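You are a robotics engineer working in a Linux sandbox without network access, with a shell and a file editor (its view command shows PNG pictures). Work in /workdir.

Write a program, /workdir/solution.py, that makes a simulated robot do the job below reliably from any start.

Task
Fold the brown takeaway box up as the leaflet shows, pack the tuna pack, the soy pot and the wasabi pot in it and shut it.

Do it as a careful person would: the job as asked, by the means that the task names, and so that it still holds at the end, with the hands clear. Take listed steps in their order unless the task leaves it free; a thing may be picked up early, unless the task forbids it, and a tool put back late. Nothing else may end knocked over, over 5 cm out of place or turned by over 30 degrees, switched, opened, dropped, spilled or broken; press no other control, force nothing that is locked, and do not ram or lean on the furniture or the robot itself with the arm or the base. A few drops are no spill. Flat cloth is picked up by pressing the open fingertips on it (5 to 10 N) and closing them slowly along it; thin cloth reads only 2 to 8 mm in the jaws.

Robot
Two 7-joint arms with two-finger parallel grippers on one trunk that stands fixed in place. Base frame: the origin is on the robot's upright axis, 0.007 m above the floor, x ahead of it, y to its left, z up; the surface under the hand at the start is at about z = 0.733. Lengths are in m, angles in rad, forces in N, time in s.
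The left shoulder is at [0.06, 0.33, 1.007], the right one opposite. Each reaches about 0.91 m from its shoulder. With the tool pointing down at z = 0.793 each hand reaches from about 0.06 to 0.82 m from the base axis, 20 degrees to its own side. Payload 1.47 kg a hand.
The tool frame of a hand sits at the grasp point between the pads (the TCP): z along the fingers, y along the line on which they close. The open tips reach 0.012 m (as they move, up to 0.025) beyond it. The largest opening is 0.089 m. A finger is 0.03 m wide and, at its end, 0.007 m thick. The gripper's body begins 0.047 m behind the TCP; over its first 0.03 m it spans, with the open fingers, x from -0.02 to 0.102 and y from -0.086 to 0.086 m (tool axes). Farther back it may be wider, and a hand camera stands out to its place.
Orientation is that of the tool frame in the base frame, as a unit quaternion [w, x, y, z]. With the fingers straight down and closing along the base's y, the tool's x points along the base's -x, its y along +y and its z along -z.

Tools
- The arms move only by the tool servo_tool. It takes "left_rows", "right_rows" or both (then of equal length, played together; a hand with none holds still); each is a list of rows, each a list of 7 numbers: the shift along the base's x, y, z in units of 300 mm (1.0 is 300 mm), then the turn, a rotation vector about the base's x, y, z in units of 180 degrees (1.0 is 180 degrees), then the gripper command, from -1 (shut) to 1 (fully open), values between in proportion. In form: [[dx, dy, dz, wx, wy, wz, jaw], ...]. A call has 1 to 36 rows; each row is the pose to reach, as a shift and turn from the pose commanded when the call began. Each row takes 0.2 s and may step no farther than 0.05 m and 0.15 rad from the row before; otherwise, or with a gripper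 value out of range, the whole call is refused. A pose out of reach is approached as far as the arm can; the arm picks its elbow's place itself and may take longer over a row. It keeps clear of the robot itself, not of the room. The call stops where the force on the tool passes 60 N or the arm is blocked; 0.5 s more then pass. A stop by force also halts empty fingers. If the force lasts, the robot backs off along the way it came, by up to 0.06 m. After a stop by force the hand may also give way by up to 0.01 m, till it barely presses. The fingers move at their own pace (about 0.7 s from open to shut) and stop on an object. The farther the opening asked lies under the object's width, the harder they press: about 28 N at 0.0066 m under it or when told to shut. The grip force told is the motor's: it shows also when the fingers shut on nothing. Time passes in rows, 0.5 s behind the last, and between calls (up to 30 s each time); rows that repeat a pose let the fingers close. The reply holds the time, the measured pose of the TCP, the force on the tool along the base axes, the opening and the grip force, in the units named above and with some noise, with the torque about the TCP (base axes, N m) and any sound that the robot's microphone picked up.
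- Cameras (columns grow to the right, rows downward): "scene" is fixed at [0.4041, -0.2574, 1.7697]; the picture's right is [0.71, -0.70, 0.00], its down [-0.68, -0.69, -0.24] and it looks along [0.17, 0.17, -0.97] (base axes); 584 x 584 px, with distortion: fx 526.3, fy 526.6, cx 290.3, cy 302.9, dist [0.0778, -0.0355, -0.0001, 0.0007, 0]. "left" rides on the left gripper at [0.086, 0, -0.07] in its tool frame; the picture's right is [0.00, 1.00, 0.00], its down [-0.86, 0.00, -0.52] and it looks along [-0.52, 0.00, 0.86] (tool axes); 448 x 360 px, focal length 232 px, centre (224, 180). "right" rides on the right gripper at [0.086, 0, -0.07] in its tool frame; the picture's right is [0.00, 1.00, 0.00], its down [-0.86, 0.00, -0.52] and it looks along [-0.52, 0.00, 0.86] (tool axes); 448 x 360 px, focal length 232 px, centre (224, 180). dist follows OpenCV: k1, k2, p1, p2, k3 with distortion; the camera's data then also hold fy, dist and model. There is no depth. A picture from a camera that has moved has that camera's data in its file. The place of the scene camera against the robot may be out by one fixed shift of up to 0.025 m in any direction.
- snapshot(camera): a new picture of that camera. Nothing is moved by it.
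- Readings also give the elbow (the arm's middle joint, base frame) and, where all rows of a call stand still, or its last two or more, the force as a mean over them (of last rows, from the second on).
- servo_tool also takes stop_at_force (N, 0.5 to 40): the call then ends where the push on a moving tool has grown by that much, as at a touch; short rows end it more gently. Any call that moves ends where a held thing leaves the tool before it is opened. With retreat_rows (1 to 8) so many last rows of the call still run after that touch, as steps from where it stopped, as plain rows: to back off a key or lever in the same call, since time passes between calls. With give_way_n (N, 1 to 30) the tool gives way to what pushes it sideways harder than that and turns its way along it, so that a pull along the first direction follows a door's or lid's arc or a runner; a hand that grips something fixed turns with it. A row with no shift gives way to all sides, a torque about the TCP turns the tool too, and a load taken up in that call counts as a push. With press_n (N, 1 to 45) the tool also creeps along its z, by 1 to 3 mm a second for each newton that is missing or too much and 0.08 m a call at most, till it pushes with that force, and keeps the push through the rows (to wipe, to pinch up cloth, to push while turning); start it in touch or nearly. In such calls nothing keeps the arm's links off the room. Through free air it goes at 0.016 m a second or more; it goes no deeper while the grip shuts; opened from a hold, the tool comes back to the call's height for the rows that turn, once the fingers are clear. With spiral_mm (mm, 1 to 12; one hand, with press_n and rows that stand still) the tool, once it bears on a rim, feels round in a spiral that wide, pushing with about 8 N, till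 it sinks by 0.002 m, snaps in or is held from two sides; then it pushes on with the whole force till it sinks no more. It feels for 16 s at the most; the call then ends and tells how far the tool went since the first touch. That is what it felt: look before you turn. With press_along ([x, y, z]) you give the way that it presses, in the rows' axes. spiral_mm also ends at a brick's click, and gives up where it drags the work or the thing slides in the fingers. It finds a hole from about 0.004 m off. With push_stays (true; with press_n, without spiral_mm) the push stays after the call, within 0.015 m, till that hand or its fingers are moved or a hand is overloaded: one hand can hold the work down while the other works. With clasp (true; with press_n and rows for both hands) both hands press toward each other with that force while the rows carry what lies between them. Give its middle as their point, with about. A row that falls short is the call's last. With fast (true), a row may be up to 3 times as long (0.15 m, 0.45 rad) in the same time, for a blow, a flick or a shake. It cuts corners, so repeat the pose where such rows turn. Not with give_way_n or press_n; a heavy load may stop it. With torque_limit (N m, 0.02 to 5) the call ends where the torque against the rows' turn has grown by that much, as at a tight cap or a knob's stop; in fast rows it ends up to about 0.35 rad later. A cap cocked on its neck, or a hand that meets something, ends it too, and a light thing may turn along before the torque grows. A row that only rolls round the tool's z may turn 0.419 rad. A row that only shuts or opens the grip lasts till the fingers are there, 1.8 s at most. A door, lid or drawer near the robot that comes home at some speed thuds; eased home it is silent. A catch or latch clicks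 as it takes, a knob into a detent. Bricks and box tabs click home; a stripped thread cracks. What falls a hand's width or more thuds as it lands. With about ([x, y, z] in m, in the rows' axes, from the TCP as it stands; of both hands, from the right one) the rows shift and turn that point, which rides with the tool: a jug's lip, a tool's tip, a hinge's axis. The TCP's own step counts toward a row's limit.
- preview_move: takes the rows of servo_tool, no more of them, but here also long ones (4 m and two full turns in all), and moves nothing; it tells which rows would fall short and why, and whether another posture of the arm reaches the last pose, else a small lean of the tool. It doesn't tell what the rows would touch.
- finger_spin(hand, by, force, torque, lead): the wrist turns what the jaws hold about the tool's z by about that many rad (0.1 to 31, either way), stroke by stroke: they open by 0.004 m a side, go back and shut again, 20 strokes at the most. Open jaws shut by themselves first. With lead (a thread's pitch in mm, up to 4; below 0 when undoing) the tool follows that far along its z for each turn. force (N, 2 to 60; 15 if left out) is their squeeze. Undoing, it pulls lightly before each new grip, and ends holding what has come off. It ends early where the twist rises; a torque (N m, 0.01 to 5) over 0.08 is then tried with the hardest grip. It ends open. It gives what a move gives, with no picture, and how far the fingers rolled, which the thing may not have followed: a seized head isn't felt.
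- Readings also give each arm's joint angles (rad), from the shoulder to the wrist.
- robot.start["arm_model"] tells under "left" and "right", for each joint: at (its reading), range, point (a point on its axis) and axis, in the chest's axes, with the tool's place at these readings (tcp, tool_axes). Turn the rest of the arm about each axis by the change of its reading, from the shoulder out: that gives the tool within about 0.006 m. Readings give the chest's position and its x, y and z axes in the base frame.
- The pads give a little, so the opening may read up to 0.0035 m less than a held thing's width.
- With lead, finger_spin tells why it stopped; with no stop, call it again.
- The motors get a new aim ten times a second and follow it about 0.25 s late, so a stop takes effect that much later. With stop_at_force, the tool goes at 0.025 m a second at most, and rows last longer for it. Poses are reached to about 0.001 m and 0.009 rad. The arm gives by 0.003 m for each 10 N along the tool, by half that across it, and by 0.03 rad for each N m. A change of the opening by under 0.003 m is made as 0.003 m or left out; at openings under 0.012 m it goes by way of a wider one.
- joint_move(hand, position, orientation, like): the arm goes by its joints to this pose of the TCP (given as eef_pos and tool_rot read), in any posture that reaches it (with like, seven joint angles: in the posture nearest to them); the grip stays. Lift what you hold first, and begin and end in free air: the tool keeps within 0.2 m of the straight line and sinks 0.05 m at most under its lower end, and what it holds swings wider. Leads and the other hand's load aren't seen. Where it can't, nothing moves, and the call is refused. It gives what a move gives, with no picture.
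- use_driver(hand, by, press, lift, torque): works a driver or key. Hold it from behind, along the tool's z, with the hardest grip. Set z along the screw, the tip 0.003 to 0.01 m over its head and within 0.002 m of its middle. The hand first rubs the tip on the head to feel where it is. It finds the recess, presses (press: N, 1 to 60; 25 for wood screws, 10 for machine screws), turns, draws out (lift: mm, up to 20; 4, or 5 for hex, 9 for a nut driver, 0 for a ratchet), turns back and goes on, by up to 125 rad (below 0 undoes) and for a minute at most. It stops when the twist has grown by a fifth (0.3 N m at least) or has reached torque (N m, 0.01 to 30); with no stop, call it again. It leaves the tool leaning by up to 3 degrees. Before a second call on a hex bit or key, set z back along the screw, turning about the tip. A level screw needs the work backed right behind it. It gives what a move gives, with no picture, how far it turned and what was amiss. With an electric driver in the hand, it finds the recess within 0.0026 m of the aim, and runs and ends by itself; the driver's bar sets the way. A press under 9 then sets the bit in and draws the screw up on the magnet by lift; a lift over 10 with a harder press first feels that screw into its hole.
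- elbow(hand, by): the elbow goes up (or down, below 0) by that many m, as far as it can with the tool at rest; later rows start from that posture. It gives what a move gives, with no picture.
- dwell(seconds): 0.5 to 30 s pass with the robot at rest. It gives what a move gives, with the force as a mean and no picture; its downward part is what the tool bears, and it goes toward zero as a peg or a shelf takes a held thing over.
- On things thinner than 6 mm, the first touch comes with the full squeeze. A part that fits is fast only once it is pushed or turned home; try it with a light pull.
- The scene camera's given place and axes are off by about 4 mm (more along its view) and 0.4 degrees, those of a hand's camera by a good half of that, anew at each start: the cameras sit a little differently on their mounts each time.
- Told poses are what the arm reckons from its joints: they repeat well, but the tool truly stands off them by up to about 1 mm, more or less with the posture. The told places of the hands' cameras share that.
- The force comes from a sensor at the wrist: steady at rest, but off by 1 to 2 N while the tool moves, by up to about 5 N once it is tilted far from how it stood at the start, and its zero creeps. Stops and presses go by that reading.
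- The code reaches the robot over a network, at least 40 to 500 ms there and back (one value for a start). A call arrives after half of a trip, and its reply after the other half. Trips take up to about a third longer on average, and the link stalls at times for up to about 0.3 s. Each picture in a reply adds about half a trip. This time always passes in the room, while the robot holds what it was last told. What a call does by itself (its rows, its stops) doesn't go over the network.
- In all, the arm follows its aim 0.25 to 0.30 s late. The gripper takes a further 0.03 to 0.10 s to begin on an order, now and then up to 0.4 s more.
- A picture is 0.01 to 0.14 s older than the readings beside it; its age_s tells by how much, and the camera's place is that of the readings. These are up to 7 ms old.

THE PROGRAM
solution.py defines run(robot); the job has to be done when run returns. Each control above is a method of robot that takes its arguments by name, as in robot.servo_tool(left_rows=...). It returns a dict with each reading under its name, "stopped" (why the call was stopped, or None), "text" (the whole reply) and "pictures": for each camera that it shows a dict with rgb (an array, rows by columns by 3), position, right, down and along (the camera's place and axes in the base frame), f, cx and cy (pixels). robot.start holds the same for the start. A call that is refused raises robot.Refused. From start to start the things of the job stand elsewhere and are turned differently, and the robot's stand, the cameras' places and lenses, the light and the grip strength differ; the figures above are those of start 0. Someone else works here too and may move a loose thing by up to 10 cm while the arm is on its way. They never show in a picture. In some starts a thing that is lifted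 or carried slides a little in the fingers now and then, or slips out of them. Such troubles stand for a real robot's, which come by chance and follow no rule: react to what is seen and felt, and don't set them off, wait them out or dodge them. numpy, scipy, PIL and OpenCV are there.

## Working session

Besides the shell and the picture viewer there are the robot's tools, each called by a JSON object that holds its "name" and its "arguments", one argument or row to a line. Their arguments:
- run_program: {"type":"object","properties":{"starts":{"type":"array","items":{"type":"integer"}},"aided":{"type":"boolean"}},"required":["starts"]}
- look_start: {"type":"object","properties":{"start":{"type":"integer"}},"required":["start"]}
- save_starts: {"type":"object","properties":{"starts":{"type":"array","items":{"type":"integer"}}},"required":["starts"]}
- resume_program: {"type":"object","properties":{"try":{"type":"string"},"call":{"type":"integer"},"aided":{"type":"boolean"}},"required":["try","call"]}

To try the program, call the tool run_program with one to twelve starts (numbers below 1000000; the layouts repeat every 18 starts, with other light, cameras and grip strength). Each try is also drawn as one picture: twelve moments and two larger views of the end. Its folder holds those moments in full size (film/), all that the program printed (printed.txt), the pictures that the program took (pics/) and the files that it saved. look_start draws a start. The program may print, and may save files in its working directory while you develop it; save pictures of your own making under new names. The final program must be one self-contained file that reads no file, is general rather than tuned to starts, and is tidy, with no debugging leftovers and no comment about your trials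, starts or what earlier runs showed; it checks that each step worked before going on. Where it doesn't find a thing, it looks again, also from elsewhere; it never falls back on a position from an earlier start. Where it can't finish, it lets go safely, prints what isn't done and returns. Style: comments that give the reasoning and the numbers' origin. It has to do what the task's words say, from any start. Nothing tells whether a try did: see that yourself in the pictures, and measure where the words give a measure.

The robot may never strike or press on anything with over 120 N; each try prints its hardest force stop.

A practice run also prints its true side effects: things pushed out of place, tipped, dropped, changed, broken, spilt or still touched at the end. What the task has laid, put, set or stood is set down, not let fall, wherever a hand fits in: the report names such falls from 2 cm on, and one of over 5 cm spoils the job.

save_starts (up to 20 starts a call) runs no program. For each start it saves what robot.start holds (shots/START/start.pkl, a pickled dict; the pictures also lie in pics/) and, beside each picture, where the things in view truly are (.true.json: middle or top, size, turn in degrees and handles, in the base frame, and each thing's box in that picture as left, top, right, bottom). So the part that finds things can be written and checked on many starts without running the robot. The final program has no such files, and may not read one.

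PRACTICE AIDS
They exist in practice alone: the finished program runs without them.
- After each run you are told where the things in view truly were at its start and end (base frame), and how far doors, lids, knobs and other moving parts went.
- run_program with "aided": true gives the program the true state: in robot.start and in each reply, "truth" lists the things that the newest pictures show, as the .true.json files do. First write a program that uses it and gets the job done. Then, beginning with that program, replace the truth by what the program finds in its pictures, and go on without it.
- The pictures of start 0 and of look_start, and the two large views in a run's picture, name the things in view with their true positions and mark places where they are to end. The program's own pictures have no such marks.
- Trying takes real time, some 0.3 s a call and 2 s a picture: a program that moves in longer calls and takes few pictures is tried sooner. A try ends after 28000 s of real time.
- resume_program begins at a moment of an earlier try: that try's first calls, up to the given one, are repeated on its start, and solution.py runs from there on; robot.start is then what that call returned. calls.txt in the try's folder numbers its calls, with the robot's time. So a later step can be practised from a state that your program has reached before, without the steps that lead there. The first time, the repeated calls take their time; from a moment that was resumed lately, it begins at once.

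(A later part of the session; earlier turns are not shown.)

{"name": "run_program", "arguments": {
  "starts": [0,3,5,7,11,64],
  "aided": true
}}

```text
start 0: the program crashed; ended at 11 s after 6 calls; force stops 0; side effects: none; picture: runs/053_start0/film.png
truly, at the start (base frame, m): brown takeaway box middle [0.651, -0.216, 0.735], turned 171.0 degrees; tuna pack middle [0.569, 0.059, 0.747], turned -7.0 degrees; brown takeaway box inside top [0.651, -0.218, 0.736], turned 171.0 degrees; soy pot middle [0.578, 0.136, 0.747], turned -7.0 degrees; wasabi pot middle [0.587, 0.215, 0.747], turned -7.0 degrees; grinder nut middle [0.561, 0.351, 0.896], turned -85.0 degrees; grinder head middle [0.561, 0.351, 0.866], turned -85.0 degrees; grinder barrel middle [0.561, 0.351, 0.803], turned -85.0 degrees; order tray middle [0.578, 0.136, 0.737], turned -7.0 degrees; brown takeaway box right side middle [0.54, -0.199, 0.735], turned to 0.0 degrees (shut 90.0, open 0.0); grinder foot middle [0.561, 0.351, 0.815], turned -85.0 degrees; brown takeaway box right back ear middle [0.522, -0.315, 0.735], turned to 0.1 degrees (shut 90.0, open 0.0); brown takeaway box right front ear middle [0.558, -0.083, 0.735], turned to -0.0 degrees (shut 90.0, open 0.0); brown takeaway box right lid wing middle [0.515, -0.431, 0.735], turned to 0.0 degrees (shut 90.0, open 0.0); worn burr middle [0.471, 0.469, 0.746], turned -85.0 degrees; brown takeaway box back wall middle [0.633, -0.332, 0.735], turned to 0.0 degrees (shut 90.0, open 0.0)
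truly, at the end (base frame, m): brown takeaway box middle [0.651, -0.216, 0.735], turned 171.0 degrees; tuna pack middle [0.569, 0.059, 0.747], turned -7.0 degrees; brown takeaway box inside top [0.651, -0.218, 0.736], turned 171.0 degrees; soy pot middle [0.578, 0.136, 0.747], turned -7.0 degrees; wasabi pot middle [0.587, 0.215, 0.747], turned -7.0 degrees; grinder nut middle [0.561, 0.351, 0.896], turned -85.0 degrees; grinder head middle [0.561, 0.351, 0.866], turned -85.0 degrees; grinder barrel middle [0.561, 0.351, 0.803], turned -85.0 degrees; brown takeaway box right back ear middle [0.522, -0.315, 0.735], turned to 0.1 degrees (shut 90.0, open 0.0); order tray middle [0.578, 0.136, 0.737], turned -7.0 degrees; brown takeaway box right side middle [0.54, -0.199, 0.735], turned to 0.0 degrees (shut 90.0, open 0.0); brown takeaway box right lid wing middle [0.515, -0.431, 0.735], turned to 0.0 degrees (shut 90.0, open 0.0); brown takeaway box back wall middle [0.633, -0.332, 0.735], turned to 0.0 degrees (shut 90.0, open 0.0); grinder foot middle [0.561, 0.351, 0.815], turned -85.0 degrees; brown takeaway box lid middle [0.616, -0.443, 0.735], turned to -0.0 degrees (shut 90.0, open 0.0); brown takeaway box right front ear middle [0.558, -0.083, 0.735], turned to -0.0 degrees (shut 90.0, open 0.0)
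truly, parts that move: brown takeaway box right side turns from 90 (shut) to 0 (open) degrees: 0 at the start, 0 to 0 on the way, 0 at the end; brown takeaway box right back ear turns from 90 (shut) to 0 (open) degrees: 0.1 at the start, 0.1 to 0.1 on the way, 0.1 at the end; brown takeaway box right front ear turns from 90 (shut) to 0 (open) degrees: -0 at the start, -0 to -0 on the way, -0 at the end; brown takeaway box right lid wing turns from 90 (shut) to 0 (open) degrees: 0 at the start, 0 to 0 on the way, 0 at the end; brown takeaway box back wall turns from 90 (shut) to 0 (open) degrees: 0 at the start, 0 to 0 on the way, 0 at the end; brown takeaway box inner wall turns from 90 (shut) to 0 (open) degrees: 0 at the start, 0 to 0 on the way, 0 at the end; brown takeaway box lid turns from 90 (shut) to 0 (open) degrees: -0 at the start, -0 to -0 on the way, -0 at the end
Traceback (most recent call last):
  File "solution.py", line 1185, in run
    getattr(job, name)()
    ~~~~~~~~~~~~~~~~~~^^
  File "solution.py", line 674, in survey
    ends = [self.goods[name].middle for name in (TUNA, WASABI)]
            ~~~~~~~~~~^^^^^^
KeyError: 'tuna pack'

start 3: the program crashed; ended at 681 s after 302 calls; force stops 0; side effects: none; picture: runs/053_start3/film.png
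truly, at the start (base frame, m): brown takeaway box middle [0.624, -0.213, 0.733], turned 170.0 degrees; tuna pack middle [0.55, 0.186, 0.745], turned 154.0 degrees; brown takeaway box inside top [0.624, -0.215, 0.734], turned 170.0 degrees; soy pot middle [0.516, 0.118, 0.747], turned 154.0 degrees; wasabi pot middle [0.482, 0.047, 0.747], turned 154.0 degrees; grinder nut middle [0.486, 0.323, 0.886], turned -83.0 degrees; grinder head middle [0.486, 0.323, 0.857], turned -83.0 degrees; brown takeaway box right side middle [0.514, -0.194, 0.733], turned to -0.0 degrees (shut 90.0, open 0.0); grinder barrel middle [0.486, 0.323, 0.798], turned -83.0 degrees; order tray middle [0.516, 0.118, 0.735], turned 154.0 degrees; brown takeaway box right front ear middle [0.534, -0.078, 0.733], turned to 0.0 degrees (shut 90.0, open 0.0); brown takeaway box right back ear middle [0.494, -0.309, 0.733], turned to 0.1 degrees (shut 90.0, open 0.0); grinder foot middle [0.486, 0.323, 0.809], turned -83.0 degrees; brown takeaway box front wall middle [0.644, -0.097, 0.733], turned to 0.1 degrees (shut 90.0, open 0.0); brown takeaway box back wall middle [0.605, -0.329, 0.733], turned to 0.1 degrees (shut 90.0, open 0.0); brown takeaway box wall top middle [0.649, -0.069, 0.733], turned to 0.0 degrees (shut 90.0, open 0.0)
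truly, at the end (base frame, m): brown takeaway box middle [0.457, -0.164, 0.733], turned 179.0 degrees; tuna pack middle [0.55, 0.186, 0.745], turned 154.0 degrees; brown takeaway box inside top [0.457, -0.166, 0.734], turned 179.0 degrees; soy pot middle [0.516, 0.118, 0.747], turned 154.0 degrees; wasabi pot middle [0.482, 0.047, 0.747], turned 154.0 degrees; grinder nut middle [0.486, 0.323, 0.886], turned -83.0 degrees; grinder head middle [0.486, 0.323, 0.857], turned -83.0 degrees; grinder barrel middle [0.486, 0.323, 0.798], turned -83.0 degrees; grinder foot middle [0.486, 0.323, 0.809], turned -83.0 degrees; order tray middle [0.516, 0.118, 0.735], turned 154.0 degrees; brown takeaway box lid flap middle [0.454, -0.461, 0.819], turned to 95.6 degrees (shut 90.0, open 0.0); scrap dish middle [0.541, 0.456, 0.737], turned -83.0 degrees; brown takeaway box left lid wing middle [0.535, -0.385, 0.794], turned to 94.8 degrees (shut 90.0, open 0.0); worn burr middle [0.392, 0.438, 0.744], turned -83.0 degrees; brown takeaway box lid middle [0.454, -0.387, 0.774], turned to -0.8 degrees (shut 90.0, open 0.0); spares dish middle [0.392, 0.438, 0.737], turned -83.0 degrees
truly, parts that move: brown takeaway box right side turns from 90 (shut) to 0 (open) degrees: -0 at the start, -0 to 155.8 on the way, 89.9 at the end; brown takeaway box right front ear turns from 90 (shut) to 0 (open) degrees: 0 at the start, -61.7 to 142 on the way, 89.6 at the end; brown takeaway box right back ear turns from 90 (shut) to 0 (open) degrees: 0.1 at the start, -61.6 to 160.1 on the way, 93.4 at the end; brown takeaway box front wall turns from 90 (shut) to 0 (open) degrees: 0.1 at the start, -0.1 to 90.9 on the way, 89.4 at the end; brown takeaway box back wall turns from 90 (shut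) to 0 (open) degrees: 0.1 at the start, 0 to 85.3 on the way, 18 at the end; brown takeaway box wall top turns from 90 (shut) to 0 (open) degrees: 0 at the start, 0 to 97.3 on the way, 88.8 at the end; brown takeaway box right lid wing turns from 90 (shut) to 0 (open) degrees: 0 at the start, 0 to 103.1 on the way, 51.7 at the end; brown takeaway box lid turns from 90 (shut) to 0 (open) degrees: -0.1 at the start, -2.6 to 9.6 on the way, -0.8 at the end
Traceback (most recent call last):
  File "solution.py", line 1185, in run
    getattr(job, name)()
    ~~~~~~~~~~~~~~~~~~^^
  File "solution.py", line 1125, in pack_all
    self.pack(name, spot)
    ~~~~~~~~~^^^^^^^^^^^^
  File "solution.py", line 1103, in pack
    thing = self.see_goods(eye, 0.2)[name]
            ~~~~~~~~~~~~~~~~~~~~~~~~^^^^^^
KeyError: 'tuna pack'

start 5: the program ran to its end; ended at 676 s after 366 calls; force stops 0; side effects: none; picture: runs/053_start5/film.png
truly, at the start (base frame, m): brown takeaway box middle [0.553, -0.114, 0.751], turned -152.0 degrees; tuna pack middle [0.662, 0.31, 0.763], turned 132.0 degrees; brown takeaway box inside top [0.554, -0.115, 0.753], turned -152.0 degrees; soy pot middle [0.609, 0.262, 0.763], turned 132.0 degrees; wasabi pot middle [0.554, 0.212, 0.763], turned 132.0 degrees; brown takeaway box right side middle [0.454, -0.167, 0.751], turned to 0.0 degrees (shut 90.0, open 0.0); brown takeaway box right front ear middle [0.399, -0.064, 0.751], turned to -0.0 degrees (shut 90.0, open 0.0); brown takeaway box right back ear middle [0.51, -0.27, 0.751], turned to 0.1 degrees (shut 90.0, open 0.0); brown takeaway box front wall middle [0.497, -0.011, 0.751], turned to 0.1 degrees (shut 90.0, open 0.0); brown takeaway box wall top middle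 [0.483, 0.015, 0.751], turned to 0.0 degrees (shut 90.0, open 0.0); brown takeaway box back wall middle [0.609, -0.217, 0.751], turned to 0.0 degrees (shut 90.0, open 0.0); grinder nut middle [0.519, 0.488, 0.903], turned -83.0 degrees; brown takeaway box inner wall middle [0.47, 0.04, 0.751], turned to 0.0 degrees (shut 90.0, open 0.0); grinder head middle [0.519, 0.488, 0.875], turned -83.0 degrees; order tray middle [0.609, 0.262, 0.753], turned 132.0 degrees; brown takeaway box left side middle [0.652, -0.06, 0.751], turned to 0.0 degrees (shut 90.0, open 0.0)
truly, at the end (base frame, m): brown takeaway box middle [0.478, -0.143, 0.751], turned 180.0 degrees; tuna pack middle [0.444, -0.142, 0.762], turned 90.0 degrees; brown takeaway box inside top [0.478, -0.145, 0.753], turned 180.0 degrees; soy pot middle [0.51, -0.172, 0.762], turned 92.0 degrees; wasabi pot middle [0.51, -0.112, 0.762], turned 132.0 degrees; brown takeaway box wall top middle [0.478, -0.055, 0.802], turned to 87.5 degrees (shut 90.0, open 0.0); brown takeaway box front wall middle [0.478, -0.051, 0.777], turned to 89.4 degrees (shut 90.0, open 0.0); brown takeaway box inner wall middle [0.478, -0.059, 0.777], turned to 91.7 degrees (shut 90.0, open 0.0); brown takeaway box lid flap middle [0.477, -0.296, 0.956], turned to 95.6 degrees (shut 90.0, open 0.0); brown takeaway box right side middle [0.391, -0.143, 0.777], turned to 89.0 degrees (shut 90.0, open 0.0); brown takeaway box left side middle [0.564, -0.144, 0.777], turned to 89.7 degrees (shut 90.0, open 0.0); brown takeaway box left lid wing middle [0.557, -0.277, 0.877], turned to 94.2 degrees (shut 90.0, open 0.0); brown takeaway box right lid wing middle [0.385, -0.278, 0.876], turned to 60.6 degrees (shut 90.0, open 0.0); brown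 takeaway box lid middle [0.477, -0.295, 0.869], turned to 33.9 degrees (shut 90.0, open 0.0); order tray middle [0.609, 0.262, 0.753], turned 132.0 degrees; brown takeaway box right back ear middle [0.419, -0.232, 0.777], turned to 89.3 degrees (shut 90.0, open 0.0)
truly, parts that move: brown takeaway box right side turns from 90 (shut) to 0 (open) degrees: 0 at the start, 0 to 151.2 on the way, 89 at the end; brown takeaway box right front ear turns from 90 (shut) to 0 (open) degrees: -0 at the start, -46.2 to 138.8 on the way, 89.6 at the end; brown takeaway box right back ear turns from 90 (shut) to 0 (open) degrees: 0.1 at the start, -46.2 to 159.5 on the way, 89.3 at the end; brown takeaway box front wall turns from 90 (shut) to 0 (open) degrees: 0.1 at the start, -0.1 to 92 on the way, 89.4 at the end; brown takeaway box wall top turns from 90 (shut) to 0 (open) degrees: 0 at the start, 0 to 97.4 on the way, 87.5 at the end; brown takeaway box back wall turns from 90 (shut) to 0 (open) degrees: 0 at the start, 0 to 90.6 on the way, 41.5 at the end; brown takeaway box inner wall turns from 90 (shut) to 0 (open) degrees: 0 at the start, 0 to 100.3 on the way, 91.7 at the end; brown takeaway box left side turns from 90 (shut) to 0 (open) degrees: 0 at the start, 0 to 148.4 on the way, 89.7 at the end

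start 7: the program crashed; ended at 11 s after 6 calls; force stops 0; side effects: none; picture: runs/053_start7/film.png
truly, at the start (base frame, m): brown takeaway box middle [0.594, -0.25, 0.737], turned 162.0 degrees; tuna pack middle [0.487, 0.045, 0.749], turned 14.0 degrees; brown takeaway box inside top [0.594, -0.252, 0.739], turned 162.0 degrees; soy pot middle [0.47, 0.118, 0.75], turned 14.0 degrees; wasabi pot middle [0.451, 0.195, 0.75], turned 14.0 degrees; grinder nut middle [0.522, 0.342, 0.887], turned -88.0 degrees; grinder head middle [0.522, 0.342, 0.859], turned -88.0 degrees; order tray middle [0.47, 0.118, 0.74], turned 14.0 degrees; grinder barrel middle [0.522, 0.342, 0.801], turned -88.0 degrees; brown takeaway box right side middle [0.487, -0.216, 0.737], turned to -0.0 degrees (shut 90.0, open 0.0); brown takeaway box right back ear middle [0.452, -0.328, 0.738], turned to 0.1 degrees (shut 90.0, open 0.0); grinder foot middle [0.522, 0.342, 0.812], turned -88.0 degrees; brown takeaway box right front ear middle [0.523, -0.104, 0.738], turned to 0.0 degrees (shut 90.0, open 0.0); brown takeaway box back wall middle [0.559, -0.362, 0.738], turned to 0.1 degrees (shut 90.0, open 0.0); brown takeaway box right lid wing middle [0.427, -0.441, 0.738], turned to 0.0 degrees (shut 90.0, open 0.0); brown takeaway box front wall middle [0.629, -0.138, 0.738], turned to 0.1 degrees (shut 90.0, open 0.0)
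truly, at the end (base frame, m): brown takeaway box middle [0.594, -0.25, 0.737], turned 162.0 degrees; tuna pack middle [0.487, 0.045, 0.749], turned 14.0 degrees; brown takeaway box inside top [0.594, -0.252, 0.739], turned 162.0 degrees; soy pot middle [0.47, 0.118, 0.75], turned 14.0 degrees; wasabi pot middle [0.451, 0.195, 0.75], turned 14.0 degrees; grinder nut middle [0.522, 0.342, 0.887], turned -88.0 degrees; grinder head middle [0.522, 0.342, 0.859], turned -88.0 degrees; grinder barrel middle [0.522, 0.342, 0.801], turned -88.0 degrees; brown takeaway box right back ear middle [0.452, -0.328, 0.738], turned to 0.1 degrees (shut 90.0, open 0.0); order tray middle [0.47, 0.118, 0.74], turned 14.0 degrees; brown takeaway box back wall middle [0.559, -0.362, 0.738], turned to 0.1 degrees (shut 90.0, open 0.0); brown takeaway box right side middle [0.487, -0.216, 0.737], turned to -0.0 degrees (shut 90.0, open 0.0); grinder foot middle [0.522, 0.342, 0.812], turned -88.0 degrees; brown takeaway box right lid wing middle [0.427, -0.441, 0.738], turned to 0.0 degrees (shut 90.0, open 0.0); brown takeaway box lid middle [0.525, -0.469, 0.738], turned to -0.1 degrees (shut 90.0, open 0.0); brown takeaway box left back ear middle [0.666, -0.395, 0.738], turned to 0.1 degrees (shut 90.0, open 0.0)
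truly, parts that move: brown takeaway box right side turns from 90 (shut) to 0 (open) degrees: -0 at the start, -0 to -0 on the way, -0 at the end; brown takeaway box right back ear turns from 90 (shut) to 0 (open) degrees: 0.1 at the start, 0.1 to 0.1 on the way, 0.1 at the end; brown takeaway box right front ear turns from 90 (shut) to 0 (open) degrees: 0 at the start, 0 to 0 on the way, 0 at the end; brown takeaway box back wall turns from 90 (shut) to 0 (open) degrees: 0.1 at the start, 0.1 to 0.1 on the way, 0.1 at the end; brown takeaway box right lid wing turns from 90 (shut) to 0 (open) degrees: 0 at the start, 0 to 0 on the way, 0 at the end; brown takeaway box front wall turns from 90 (shut) to 0 (open) degrees: 0.1 at the start, 0.1 to 0.1 on the way, 0.1 at the end; brown takeaway box lid turns from 90 (shut) to 0 (open) degrees: -0.1 at the start, -0.1 to -0.1 on the way, -0.1 at the end; brown takeaway box left back ear turns from 90 (shut) to 0 (open) degrees: 0.1 at the start, 0.1 to 0.1 on the way, 0.1 at the end
Traceback (most recent call last):
  File "solution.py", line 1185, in run
    getattr(job, name)()
    ~~~~~~~~~~~~~~~~~~^^
  File "solution.py", line 674, in survey
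    ends = [self.goods[name].middle for name in (TUNA, WASABI)]
            ~~~~~~~~~~^^^^^^
KeyError: 'tuna pack'

start 11: the program crashed; ended at 8 s after 6 calls; force stops 0; side effects: none; picture: runs/053_start11/film.png
truly, at the start (base frame, m): brown takeaway box middle [0.596, -0.29, 0.735], turned -167.0 degrees; tuna pack middle [0.689, 0.234, 0.748], turned 161.0 degrees; brown takeaway box inside top [0.596, -0.292, 0.736], turned -167.0 degrees; soy pot middle [0.663, 0.161, 0.747], turned 161.0 degrees; wasabi pot middle [0.636, 0.084, 0.747], turned 161.0 degrees; brown takeaway box right front ear middle [0.46, -0.201, 0.735], turned to -0.0 degrees (shut 90.0, open 0.0); worn burr middle [0.541, 0.518, 0.747], turned -89.0 degrees; spares dish middle [0.541, 0.518, 0.739], turned -89.0 degrees; brown takeaway box wall top middle [0.563, -0.148, 0.735], turned to 0.0 degrees (shut 90.0, open 0.0); brown takeaway box inner wall middle [0.557, -0.12, 0.735], turned to 0.0 degrees (shut 90.0, open 0.0); brown takeaway box front wall middle [0.569, -0.176, 0.735], turned to 0.1 degrees (shut 90.0, open 0.0); brown takeaway box right side middle [0.486, -0.315, 0.735], turned to 0.0 degrees (shut 90.0, open 0.0); grinder nut middle [0.624, 0.394, 0.894], turned -89.0 degrees; grinder head middle [0.624, 0.394, 0.865], turned -89.0 degrees; grinder barrel middle [0.624, 0.394, 0.802], turned -89.0 degrees; brown takeaway box left front ear middle [0.679, -0.151, 0.735], turned to -0.0 degrees (shut 90.0, open 0.0)
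truly, at the end (base frame, m): brown takeaway box middle [0.596, -0.29, 0.735], turned -167.0 degrees; tuna pack middle [0.689, 0.234, 0.748], turned 161.0 degrees; brown takeaway box inside top [0.596, -0.292, 0.736], turned -167.0 degrees; soy pot middle [0.663, 0.161, 0.747], turned 161.0 degrees; wasabi pot middle [0.636, 0.084, 0.747], turned 161.0 degrees; grinder nut middle [0.624, 0.394, 0.894], turned -89.0 degrees; grinder head middle [0.624, 0.394, 0.865], turned -89.0 degrees; brown takeaway box right side middle [0.486, -0.315, 0.735], turned to 0.0 degrees (shut 90.0, open 0.0); brown takeaway box right front ear middle [0.46, -0.201, 0.735], turned to -0.0 degrees (shut 90.0, open 0.0); brown takeaway box right back ear middle [0.513, -0.429, 0.735], turned to 0.1 degrees (shut 90.0, open 0.0); grinder barrel middle [0.624, 0.394, 0.802], turned -89.0 degrees; order tray middle [0.663, 0.161, 0.738], turned 161.0 degrees; brown takeaway box front wall middle [0.569, -0.176, 0.735], turned to 0.1 degrees (shut 90.0, open 0.0); brown takeaway box back wall middle [0.622, -0.405, 0.735], turned to 0.0 degrees (shut 90.0, open 0.0); brown takeaway box wall top middle [0.563, -0.148, 0.735], turned to 0.0 degrees (shut 90.0, open 0.0); brown takeaway box inner wall middle [0.557, -0.12, 0.735], turned to 0.0 degrees (shut 90.0, open 0.0)
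truly, parts that move: brown takeaway box right front ear turns from 90 (shut) to 0 (open) degrees: -0 at the start, -0 to -0 on the way, -0 at the end; brown takeaway box wall top turns from 90 (shut) to 0 (open) degrees: 0 at the start, 0 to 0 on the way, 0 at the end; brown takeaway box inner wall turns from 90 (shut) to 0 (open) degrees: 0 at the start, 0 to 0 on the way, 0 at the end; brown takeaway box front wall turns from 90 (shut) to 0 (open) degrees: 0.1 at the start, 0.1 to 0.1 on the way, 0.1 at the end; brown takeaway box right side turns from 90 (shut) to 0 (open) degrees: 0 at the start, 0 to 0 on the way, 0 at the end; brown takeaway box left front ear turns from 90 (shut) to 0 (open) degrees: -0 at the start, -0 to -0 on the way, -0 at the end; brown takeaway box right back ear turns from 90 (shut) to 0 (open) degrees: 0.1 at the start, 0.1 to 0.1 on the way, 0.1 at the end; brown takeaway box back wall turns from 90 (shut) to 0 (open) degrees: 0 at the start, 0 to 0 on the way, 0 at the end
Traceback (most recent call last):
  File "solution.py", line 1185, in run
    getattr(job, name)()
    ~~~~~~~~~~~~~~~~~~^^
  File "solution.py", line 674, in survey
    ends = [self.goods[name].middle for name in (TUNA, WASABI)]
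            ~~~~~~~~~~^^^^^^
KeyError: 'wasabi pot'

start 64: the program ran to its end; ended at 726 s after 371 calls; force stops 0; side effects: none; picture: runs/053_start64/film.png
truly, at the start (base frame, m): brown takeaway box middle [0.492, -0.196, 0.746], turned -180.0 degrees; tuna pack middle [0.492, 0.07, 0.759], turned 14.0 degrees; brown takeaway box inside top [0.492, -0.198, 0.747], turned -180.0 degrees; soy pot middle [0.476, 0.136, 0.759], turned 14.0 degrees; wasabi pot middle [0.459, 0.204, 0.759], turned 14.0 degrees; brown takeaway box back wall middle [0.493, -0.314, 0.746], turned to 0.0 degrees (shut 90.0, open 0.0); brown takeaway box left back ear middle [0.605, -0.313, 0.746], turned to 0.1 degrees (shut 90.0, open 0.0); brown takeaway box right back ear middle [0.381, -0.313, 0.746], turned to 0.1 degrees (shut 90.0, open 0.0); brown takeaway box left side middle [0.605, -0.196, 0.746], turned to 0.0 degrees (shut 90.0, open 0.0); brown takeaway box right side middle [0.38, -0.196, 0.746], turned to 0.0 degrees (shut 90.0, open 0.0); brown takeaway box lid middle [0.493, -0.426, 0.746], turned to -0.0 degrees (shut 90.0, open 0.0); grinder nut middle [0.461, 0.352, 0.902], turned -87.0 degrees; brown takeaway box left lid wing middle [0.595, -0.429, 0.746], turned to 0.0 degrees (shut 90.0, open 0.0); brown takeaway box right lid wing middle [0.391, -0.429, 0.746], turned to 0.0 degrees (shut 90.0, open 0.0); grinder head middle [0.461, 0.352, 0.873], turned -87.0 degrees; brown takeaway box front wall middle [0.492, -0.079, 0.746], turned to 0.1 degrees (shut 90.0, open 0.0)
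truly, at the end (base frame, m): brown takeaway box middle [0.462, -0.14, 0.746], turned -180.0 degrees; soy pot middle [0.467, 0.167, 0.759], turned 10.0 degrees; order tray middle [0.476, 0.136, 0.748], turned 14.0 degrees; brown takeaway box wall top middle [0.461, -0.052, 0.797], turned to 93.9 degrees (shut 90.0, open 0.0); brown takeaway box front wall middle [0.461, -0.048, 0.771], turned to 89.5 degrees (shut 90.0, open 0.0); brown takeaway box inner wall middle [0.461, -0.056, 0.771], turned to 85.2 degrees (shut 90.0, open 0.0); brown takeaway box lid middle [0.462, -0.145, 0.796], turned to 90.3 degrees (shut 90.0, open 0.0); brown takeaway box left lid wing middle [0.542, -0.141, 0.776], turned to 95.4 degrees (shut 90.0, open 0.0); brown takeaway box right lid wing middle [0.379, -0.142, 0.776], turned to 87.9 degrees (shut 90.0, open 0.0); brown takeaway box left side middle [0.549, -0.14, 0.771], turned to 89.7 degrees (shut 90.0, open 0.0); brown takeaway box right side middle [0.375, -0.141, 0.771], turned to 89.6 degrees (shut 90.0, open 0.0); brown takeaway box left back ear middle [0.521, -0.227, 0.771], turned to 92.0 degrees (shut 90.0, open 0.0); grinder foot middle [0.461, 0.352, 0.824], turned -87.0 degrees; box leaflet middle [0.847, -0.048, 0.877], turned -87.0 degrees; worn burr middle [0.374, 0.472, 0.757], turned -87.0 degrees; spares dish middle [0.374, 0.472, 0.75], turned -87.0 degrees
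truly, parts that move: brown takeaway box back wall turns from 90 (shut) to 0 (open) degrees: 0 at the start, -2.6 to 90.6 on the way, 90.5 at the end; brown takeaway box left back ear turns from 90 (shut) to 0 (open) degrees: 0.1 at the start, -65 to 158 on the way, 92 at the end; brown takeaway box right back ear turns from 90 (shut) to 0 (open) degrees: 0.1 at the start, -62.9 to 158.6 on the way, 92.3 at the end; brown takeaway box left side turns from 90 (shut) to 0 (open) degrees: 0 at the start, 0 to 157.1 on the way, 89.7 at the end; brown takeaway box right side turns from 90 (shut) to 0 (open) degrees: 0 at the start, 0 to 156.3 on the way, 89.6 at the end; brown takeaway box lid turns from 90 (shut) to 0 (open) degrees: -0 at the start, -1.9 to 90.3 on the way, 90.3 at the end; brown takeaway box left lid wing turns from 90 (shut) to 0 (open) degrees: 0 at the start, -0.1 to 163.3 on the way, 95.4 at the end; brown takeaway box right lid wing turns from 90 (shut) to 0 (open) degrees: 0 at the start, -0.2 to 107.3 on the way, 87.9 at the end
```

```bash
cd /workdir; N=053_start64 ./L pack_all . 170; N=053_start5 ./L tuck_wing . 200;  N=053_start3 ./L pack_all . 170; N=053 ./L "" 'squeeze [46]\|heard\|TROUBLE' 150
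```

```text
runs/053_start64
== pack_all call 299 t 605
    tuna pack [0.4916 0.071 ] [102.6  49.5] [-0.4  1.  -1.3] [0.101, 0.048, 0.021] 0.0
305 grip L e(-1,1,-0) F(0.1,-0.4,0.0) w48.4 box(-0.7,-1.8,0.8,-0.2) bac=20 19.1
306 carried L e(-1,0,1) F(-0.7,0.2,-0.4) w48.4 box(-0.7,-1.8,0.8,-0.2) 
310 set L e(0,0,0) F(0.0,-0.5,1.2) w57.5 box(-0.7,-1.8,0.8,-0.2) 
    wasabi pot [0.4562 0.2062] [45.3 40.1] [-2.8  2.2 -1.3] [0.045, 0.045, 0.021] 
    soy pot [0.4751 0.1556] [46. 43.] [ 0.1  1.6 -1.3] [0.045, 0.045, 0.021] 
   ! 317 ['held l 3
318 grip L e(0,0,-0) F(0.0,-0.5,5.6) w38.4 box(-0.7,-1.8,0.8,-0.2)  1.0
319 carried L e(0,1,-1) F(0.0,-0.1,0.9) w34.9 box(-0.7,-1.8,0.8,-0.2) 
323 set L e(0,1,-0) F(-0.2,-0.1,0.3) w47.2 box(-0.7,-1.8,0.8,-0.2) 
    wasabi pot [0.4589 0.2123] [46.1 44.3] [-0.1  0.3 -1.3] [0.045, 0.045, 0.021] 
    soy pot [0.4674 0.1659] [44.9 44.1] [ 0.4 -1.1 -1.3] [0.045, 0.045, 0.021] 
330 grip L e(-0,1,0) F(-0.2,-0.1,0.5) w44.4 box(-0.7,-1.8,0.8,-0.2)  21.5
331 carried L e(0,1,-1) F(-0.1,0.1,-0.2) w44.4 box(-0.7,-1.8,0.8,-0.2) 
335 set L e(-0,-0,0) F(-0.1,-0.2,0.4) w53.2 box(-0.7,-1.8,0.8,-0.2) 
    wasabi pot [ 0.4967 -0.1112] [46. 46.] [ 1.7  1.8 -0.3] [0.045, 0.045, 0.021] 
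341  LOC (0.462,-0.138,0.1) box(-0.7,-1.5,0.8,-0.1) l126/134 r224/248 s310/317 bac:18/20 fw:97/95 nw:52/52
== tuck_wing call 341 t 677
   ! 346 ['heard: click, click']
349 tuck 100 R e(-1,0,0) F(0.0,-0.2,0.3) w67.6 box(-0.7,-1.5,0.8,-0.1) inn=88 lid=10 top=92
350 tuck 102 R e(-1,0,-0) F(-1.0,-0.4,0.1) w68.0 box(-0.7,-1.5,0.8,-0.1) lid=12 nw=58
351 tuck 104 R e(-2,-0,0) F(-3.6,-0.3,0.6) w68.7 box(0.3,-1.5,0.8,-0.1) bac=90 lid=14 nw=106
352 tuck 115 R e(-1,0,1) F(-2.3,0.7,1.9) w68.7 box(0.3,-1.5,0.8,-0.1) lid=24
353 tuck 125 R e(-1,0,1) F(-2.0,0.4,1.5) w68.7 box(0.3,-1.5,0.8,-0.1) lid=34
354 tuck 135 R e(-1,1,0) F(-3.4,0.9,1.9) w68.7 box(0.3,-1.5,0.8,-0.1) lid=44
355 tuck 145 R e(-2,-1,-0) F(-2.9,-0.8,0.8) w68.7 box(0.3,-1.5,0.8,-0.1) lid=54
356 tuck 155 R e(-2,-1,-1) F(-3.2,-0.6,1.3) w68.7 box(0.3,-1.5,0.8,-0.1) lid=64
   ! 357 ['held r 3
360 tucked box(0.3,-1.5,0.8,-0.1) inn=85 nw=88 top=94
363  LOC (0.462,-0.141,0.5) box(-0.3,1.0,0.8,-0.5) l293/345 r131/153 s107/117 lid:62/63
== press_lid call 363 t 714
364 lid 60 R e(1,0,-1) F(0.2,0.4,0.1) box(-0.3,1.0,0.8,-0.5) 
365 lid 75 R e(1,0,-0) F(0.0,-0.1,1.3) box(-0.3,1.0,0.8,-0.5) lid=74
366 lid 85 R e(1,0,0) F(0.4,0.2,1.2) box(-0.3,1.0,0.8,-0.5) lid=85
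367 lid 90.5 R e(1,-0,0) F(0.7,0.7,2.1) box(-0.3,1.0,0.8,-0.5) lid=90
371  LOC (0.463,-0.141,0.5) box(-1.1,0.9,0.8,-0.5) l277/291 r88/102 s57/74 lid:89/90
== end call 371 t 726
runs/053_start5
== tuck_wing call 337 t 628
345 tuck 100 R e(0,-0,-1) F(0.8,-0.1,0.3) w67.5 box(2.7,-5.0,-0.0,-0.7) bac=91 lid=11
346 tuck 102 R e(-0,-0,-0) F(-1.1,0.0,1.1) w67.5 box(2.7,-5.0,-0.0,-0.7) lid=13 nw=55
347 tuck 104 R e(-2,0,-1) F(-6.9,-0.4,1.0) w68.9 box(4.6,-4.9,1.0,0.3) lid=19 nw=105
348 tuck 115 R e(-1,0,1) F(-5.5,0.8,2.7) w68.9 box(4.6,-4.9,-0.0,0.3) lid=30
349 tuck 125 R e(-1,0,1) F(-5.0,1.7,2.8) w68.9 box(4.6,-4.9,-0.0,0.3) bac=86 lid=45
350 tuck 135 R e(-2,0,-1) F(-4.7,0.8,1.9) w68.3 box(4.6,-4.9,-0.0,0.3) bac=84 lid=58
351 tuck 145 R e(-2,1,-1) F(-4.5,1.5,1.7) w68.3 box(4.6,-4.9,-0.0,0.3) lid=66 nw=104
352 tuck 155 R e(-2,1,-1) F(-4.9,1.9,2.0) w68.3 box(4.6,-4.9,-0.0,0.3) lid=74 nbe=89 nw=101
355 tucked box(4.7,-6.9,-0.0,0.3) bac=75 lid=54 nw=83
358  LOC (0.476,-0.135,-0.7) box(-0.4,-4.2,-0.0,0.7) l127/167 r58/63 s124/181 lid:63/54
== press_lid call 358 t 664
359 lid 60 R e(-1,-0,0) F(-0.3,0.6,0.5) box(1.7,-8.2,-0.0,0.7) bac=42 fbe=89 lid=34 nw=61
360 lid 75 R e(-1,0,0) F(-0.1,0.7,0.1) box(1.7,-8.2,-0.0,0.7) 
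361 lid 85 R e(-1,0,-0) F(-0.2,0.7,0.4) box(1.7,-8.2,-0.0,0.7) 
362 lid 90.5 R e(-1,-0,-0) F(-0.1,0.5,0.3) box(1.7,-8.2,-0.0,0.7) 
366  LOC (0.477,-0.139,-0.4) box(1.5,-3.7,-0.0,0.4) l91/130 r88/100 s126/148
== end call 366 t 675
runs/053_start3
== pack_all call 300 t 675
runs/053_start0
runs/053_start11
runs/053_start3
215 squeeze 45 L e(1,-1,4) F(0.3,-0.1,7.7) w18.2 box(2.2,0.6,0.0,1.2) inn=88 top=80
217 squeeze 60 L e(1,-0,5) F(0.4,-0.3,3.6) w9.1 box(0.2,-2.4,0.0,0.2) inn=101
   ! 221 ['heard: click, click']
runs/053_start5
   ! 213 ['heard: click, click']
213 squeeze 45 L e(0,-1,3) F(0.5,0.2,3.7) w9.2 box(-0.1,-3.2,-0.0,0.4) inn=100
runs/053_start64
216 squeeze 45 L e(1,-1,5) F(-1.5,0.0,5.6) w9.7 box(1.8,-3.8,0.8,0.5) fro=90 inn=110 top=70
   ! 346 ['heard: click, click']
runs/053_start7
```

```bash
cd /workdir && N=053_start5 ./L crease_lid 'LOC\|==\|ear' 200 | head -20; cat > tr.py <<'E'
import pickle,sys,numpy as np
T=pickle.load(open(f'runs/{sys.argv[1]}/trace.pkl','rb')); a,b=int(sys.argv[2]),int(sys.argv[3]); keys=sys.argv[4].split(',')
ab=lambda k:''.join(w[0] for w in k.split()) if ' ' in k else k[:3]
for n,r,A in T:
    if a<=n<=b: A={ab(k):v for k,v in A.items()}; print(n,r['t'],' '.join(f'{k}={A.get(k)}' for k in keys),*[r[h+'_ft_force'] for h in ('left','right')])
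E
python3 tr.py 053_start5 337 359 bac,lid,nw,fw,fla,nbe,fbe,ns,fs; ls runs/053_start5/pics | tail -8
```

```text
runs/053_start5
== crease_lid call 229 t 399
231 ear peak R e(0,-0,-0) F(-0.5,-0.4,-0.3) box(0.0,-2.8,-0.0,-0.0) fbe=162
232 ear rest box(0.0,-2.8,-0.0,-0.0) fbe=94
235  LOC (0.473,-0.137,0.0) box(-0.1,-2.6,-0.0,-0.0) l69/97 r96/128 s79/138
    shows far back ear 0 0
237 ear peak R e(-0,-0,-0) F(0.6,-0.3,0.3) box(-1.1,-2.6,-0.0,-0.0) nbe=160
238 ear rest box(-0.1,-2.6,-0.0,-0.0) nbe=93
241  LOC (0.473,-0.138,-0.1) box(0.4,-1.7,-0.0,0.1) l66/98 r116/139 s146/193
    shows near back ear 0 0
270  LOC (0.472,-0.136,-0.4) box(-0.3,-2.5,-0.0,0.4) l128/167 r66/124 s159/207 bac:31/26 fla:26/30
== fold_wing_and_flap call 270 t 499
296  LOC (0.471,-0.131,-0.2) box(0.4,-3.0,-0.0,0.2) l138/169 r176/226 s257/309 bac:20/20 fw:97/94
== pack_all call 296 t 561
337  LOC (0.471,-0.132,-0.3) box(0.7,-4.0,-0.0,0.3) l119/123 r125/186 s207/247 fw:98/94
== tuck_wing call 337 t 628
358  LOC (0.476,-0.135,-0.7) box(-0.4,-4.2,-0.0,0.7) l127/167 r58/63 s124/181 lid:63/54
== press_lid call 358 t 664
366  LOC (0.477,-0.139,-0.4) box(1.5,-3.7,-0.0,0.4) l91/130 r88/100 s126/148
== end call 366 t 675
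338 633.4 bac=19.6 lid=-1.0 nw=51.8 fw=94.3 fla=94.8 nbe=92.6 fbe=93.6 ns=90.0 fs=89.8 [0.7, 0.1, -0.5] [0.5, -0.5, 0.2]
339 634.8 bac=19.6 lid=-1.0 nw=51.8 fw=94.3 fla=94.8 nbe=92.6 fbe=93.6 ns=90.0 fs=89.8 [0.4, 0.2, -0.6] [0.2, -0.4, 0.0]
340 637.8 bac=19.6 lid=-1.0 nw=51.8 fw=94.3 fla=94.8 nbe=92.6 fbe=93.6 ns=90.0 fs=89.8 [1.0, 0.0, 0.5] [0.3, -0.4, 0.2]
341 638.7 bac=19.6 lid=-1.0 nw=51.8 fw=94.3 fla=94.8 nbe=92.6 fbe=93.6 ns=90.0 fs=89.7 [0.9, -0.4, 1.3] [0.4, -0.5, 0.0]
342 641.3 bac=19.7 lid=-1.2 nw=51.8 fw=94.3 fla=94.8 nbe=92.6 fbe=93.6 ns=90.0 fs=89.7 [-7.8, 5.9, 36.4] [0.4, -0.3, 0.2]
343 642.7 bac=19.7 lid=-1.3 nw=51.8 fw=94.3 fla=94.8 nbe=92.6 fbe=93.6 ns=90.0 fs=89.7 [1.3, -1.6, 28.5] [0.5, -0.3, 0.1]
344 649.4 bac=85.3 lid=8.0 nw=51.8 fw=94.3 fla=94.8 nbe=92.6 fbe=93.6 ns=90.0 fs=89.7 [0.7, -0.4, 29.9] [0.6, -0.9, -0.5]
345 650.6 bac=90.6 lid=10.8 nw=51.8 fw=94.3 fla=94.8 nbe=92.6 fbe=93.6 ns=90.0 fs=89.7 [1.1, -0.6, 29.2] [1.4, -1.0, -0.2]
346 651.8 bac=90.6 lid=12.7 nw=55.1 fw=94.3 fla=94.8 nbe=92.6 fbe=93.6 ns=90.0 fs=89.7 [1.4, -1.2, 28.6] [-0.5, -0.9, 0.6]
347 653.0 bac=90.6 lid=19.3 nw=105.1 fw=94.3 fla=94.8 nbe=92.6 fbe=93.6 ns=90.0 fs=89.7 [1.9, -0.9, 28.9] [-6.3, -1.3, 0.5]
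348 654.2 bac=90.6 lid=30.4 nw=106.3 fw=94.3 fla=94.8 nbe=92.6 fbe=93.6 ns=90.0 fs=89.7 [2.4, -2.1, 28.3] [-4.9, -0.1, 2.2]
349 655.4 bac=86.5 lid=45.2 nw=106.3 fw=94.3 fla=94.8 nbe=92.6 fbe=93.6 ns=90.0 fs=89.7 [2.1, -1.8, 28.8] [-4.4, 0.8, 2.3]
350 656.5 bac=84.1 lid=57.8 nw=104.9 fw=94.3 fla=94.8 nbe=92.6 fbe=93.6 ns=90.0 fs=89.7 [2.2, -1.5, 28.8] [-4.1, -0.1, 1.4]
351 658.0 bac=85.1 lid=66.1 nw=103.5 fw=94.2 fla=94.8 nbe=92.6 fbe=93.6 ns=90.0 fs=89.7 [2.6, -2.0, 27.8] [-3.9, 0.6, 1.2]
352 658.9 bac=85.5 lid=74.4 nw=101.0 fw=94.2 fla=94.8 nbe=89.3 fbe=93.6 ns=90.0 fs=89.7 [2.1, -1.3, 28.8] [-4.3, 1.0, 1.5]
353 660.3 bac=85.6 lid=69.4 nw=87.9 fw=94.2 fla=94.8 nbe=89.3 fbe=93.6 ns=90.0 fs=89.7 [2.1, -1.4, 28.5] [1.9, -0.8, 0.8]
354 662.3 bac=85.6 lid=68.8 nw=87.9 fw=94.2 fla=94.8 nbe=89.3 fbe=93.6 ns=90.0 fs=89.7 [2.3, -1.5, 28.5] [1.2, -0.2, 0.0]
355 664.8 bac=74.6 lid=53.8 nw=83.4 fw=94.2 fla=94.8 nbe=89.3 fbe=93.6 ns=88.9 fs=89.7 [0.4, -0.2, -0.4] [0.4, -0.4, 0.1]
359 668.1 bac=41.5 lid=33.9 nw=60.6 fw=94.2 fla=94.8 nbe=89.3 fbe=89.4 ns=89.0 fs=89.7 [0.2, -0.2, -0.6] [0.3, -0.3, 0.0]
400_scene.json
400_scene.png
406_left.json
406_left.png
407_right.json
407_right.png
408_scene.json
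408_scene.png
```

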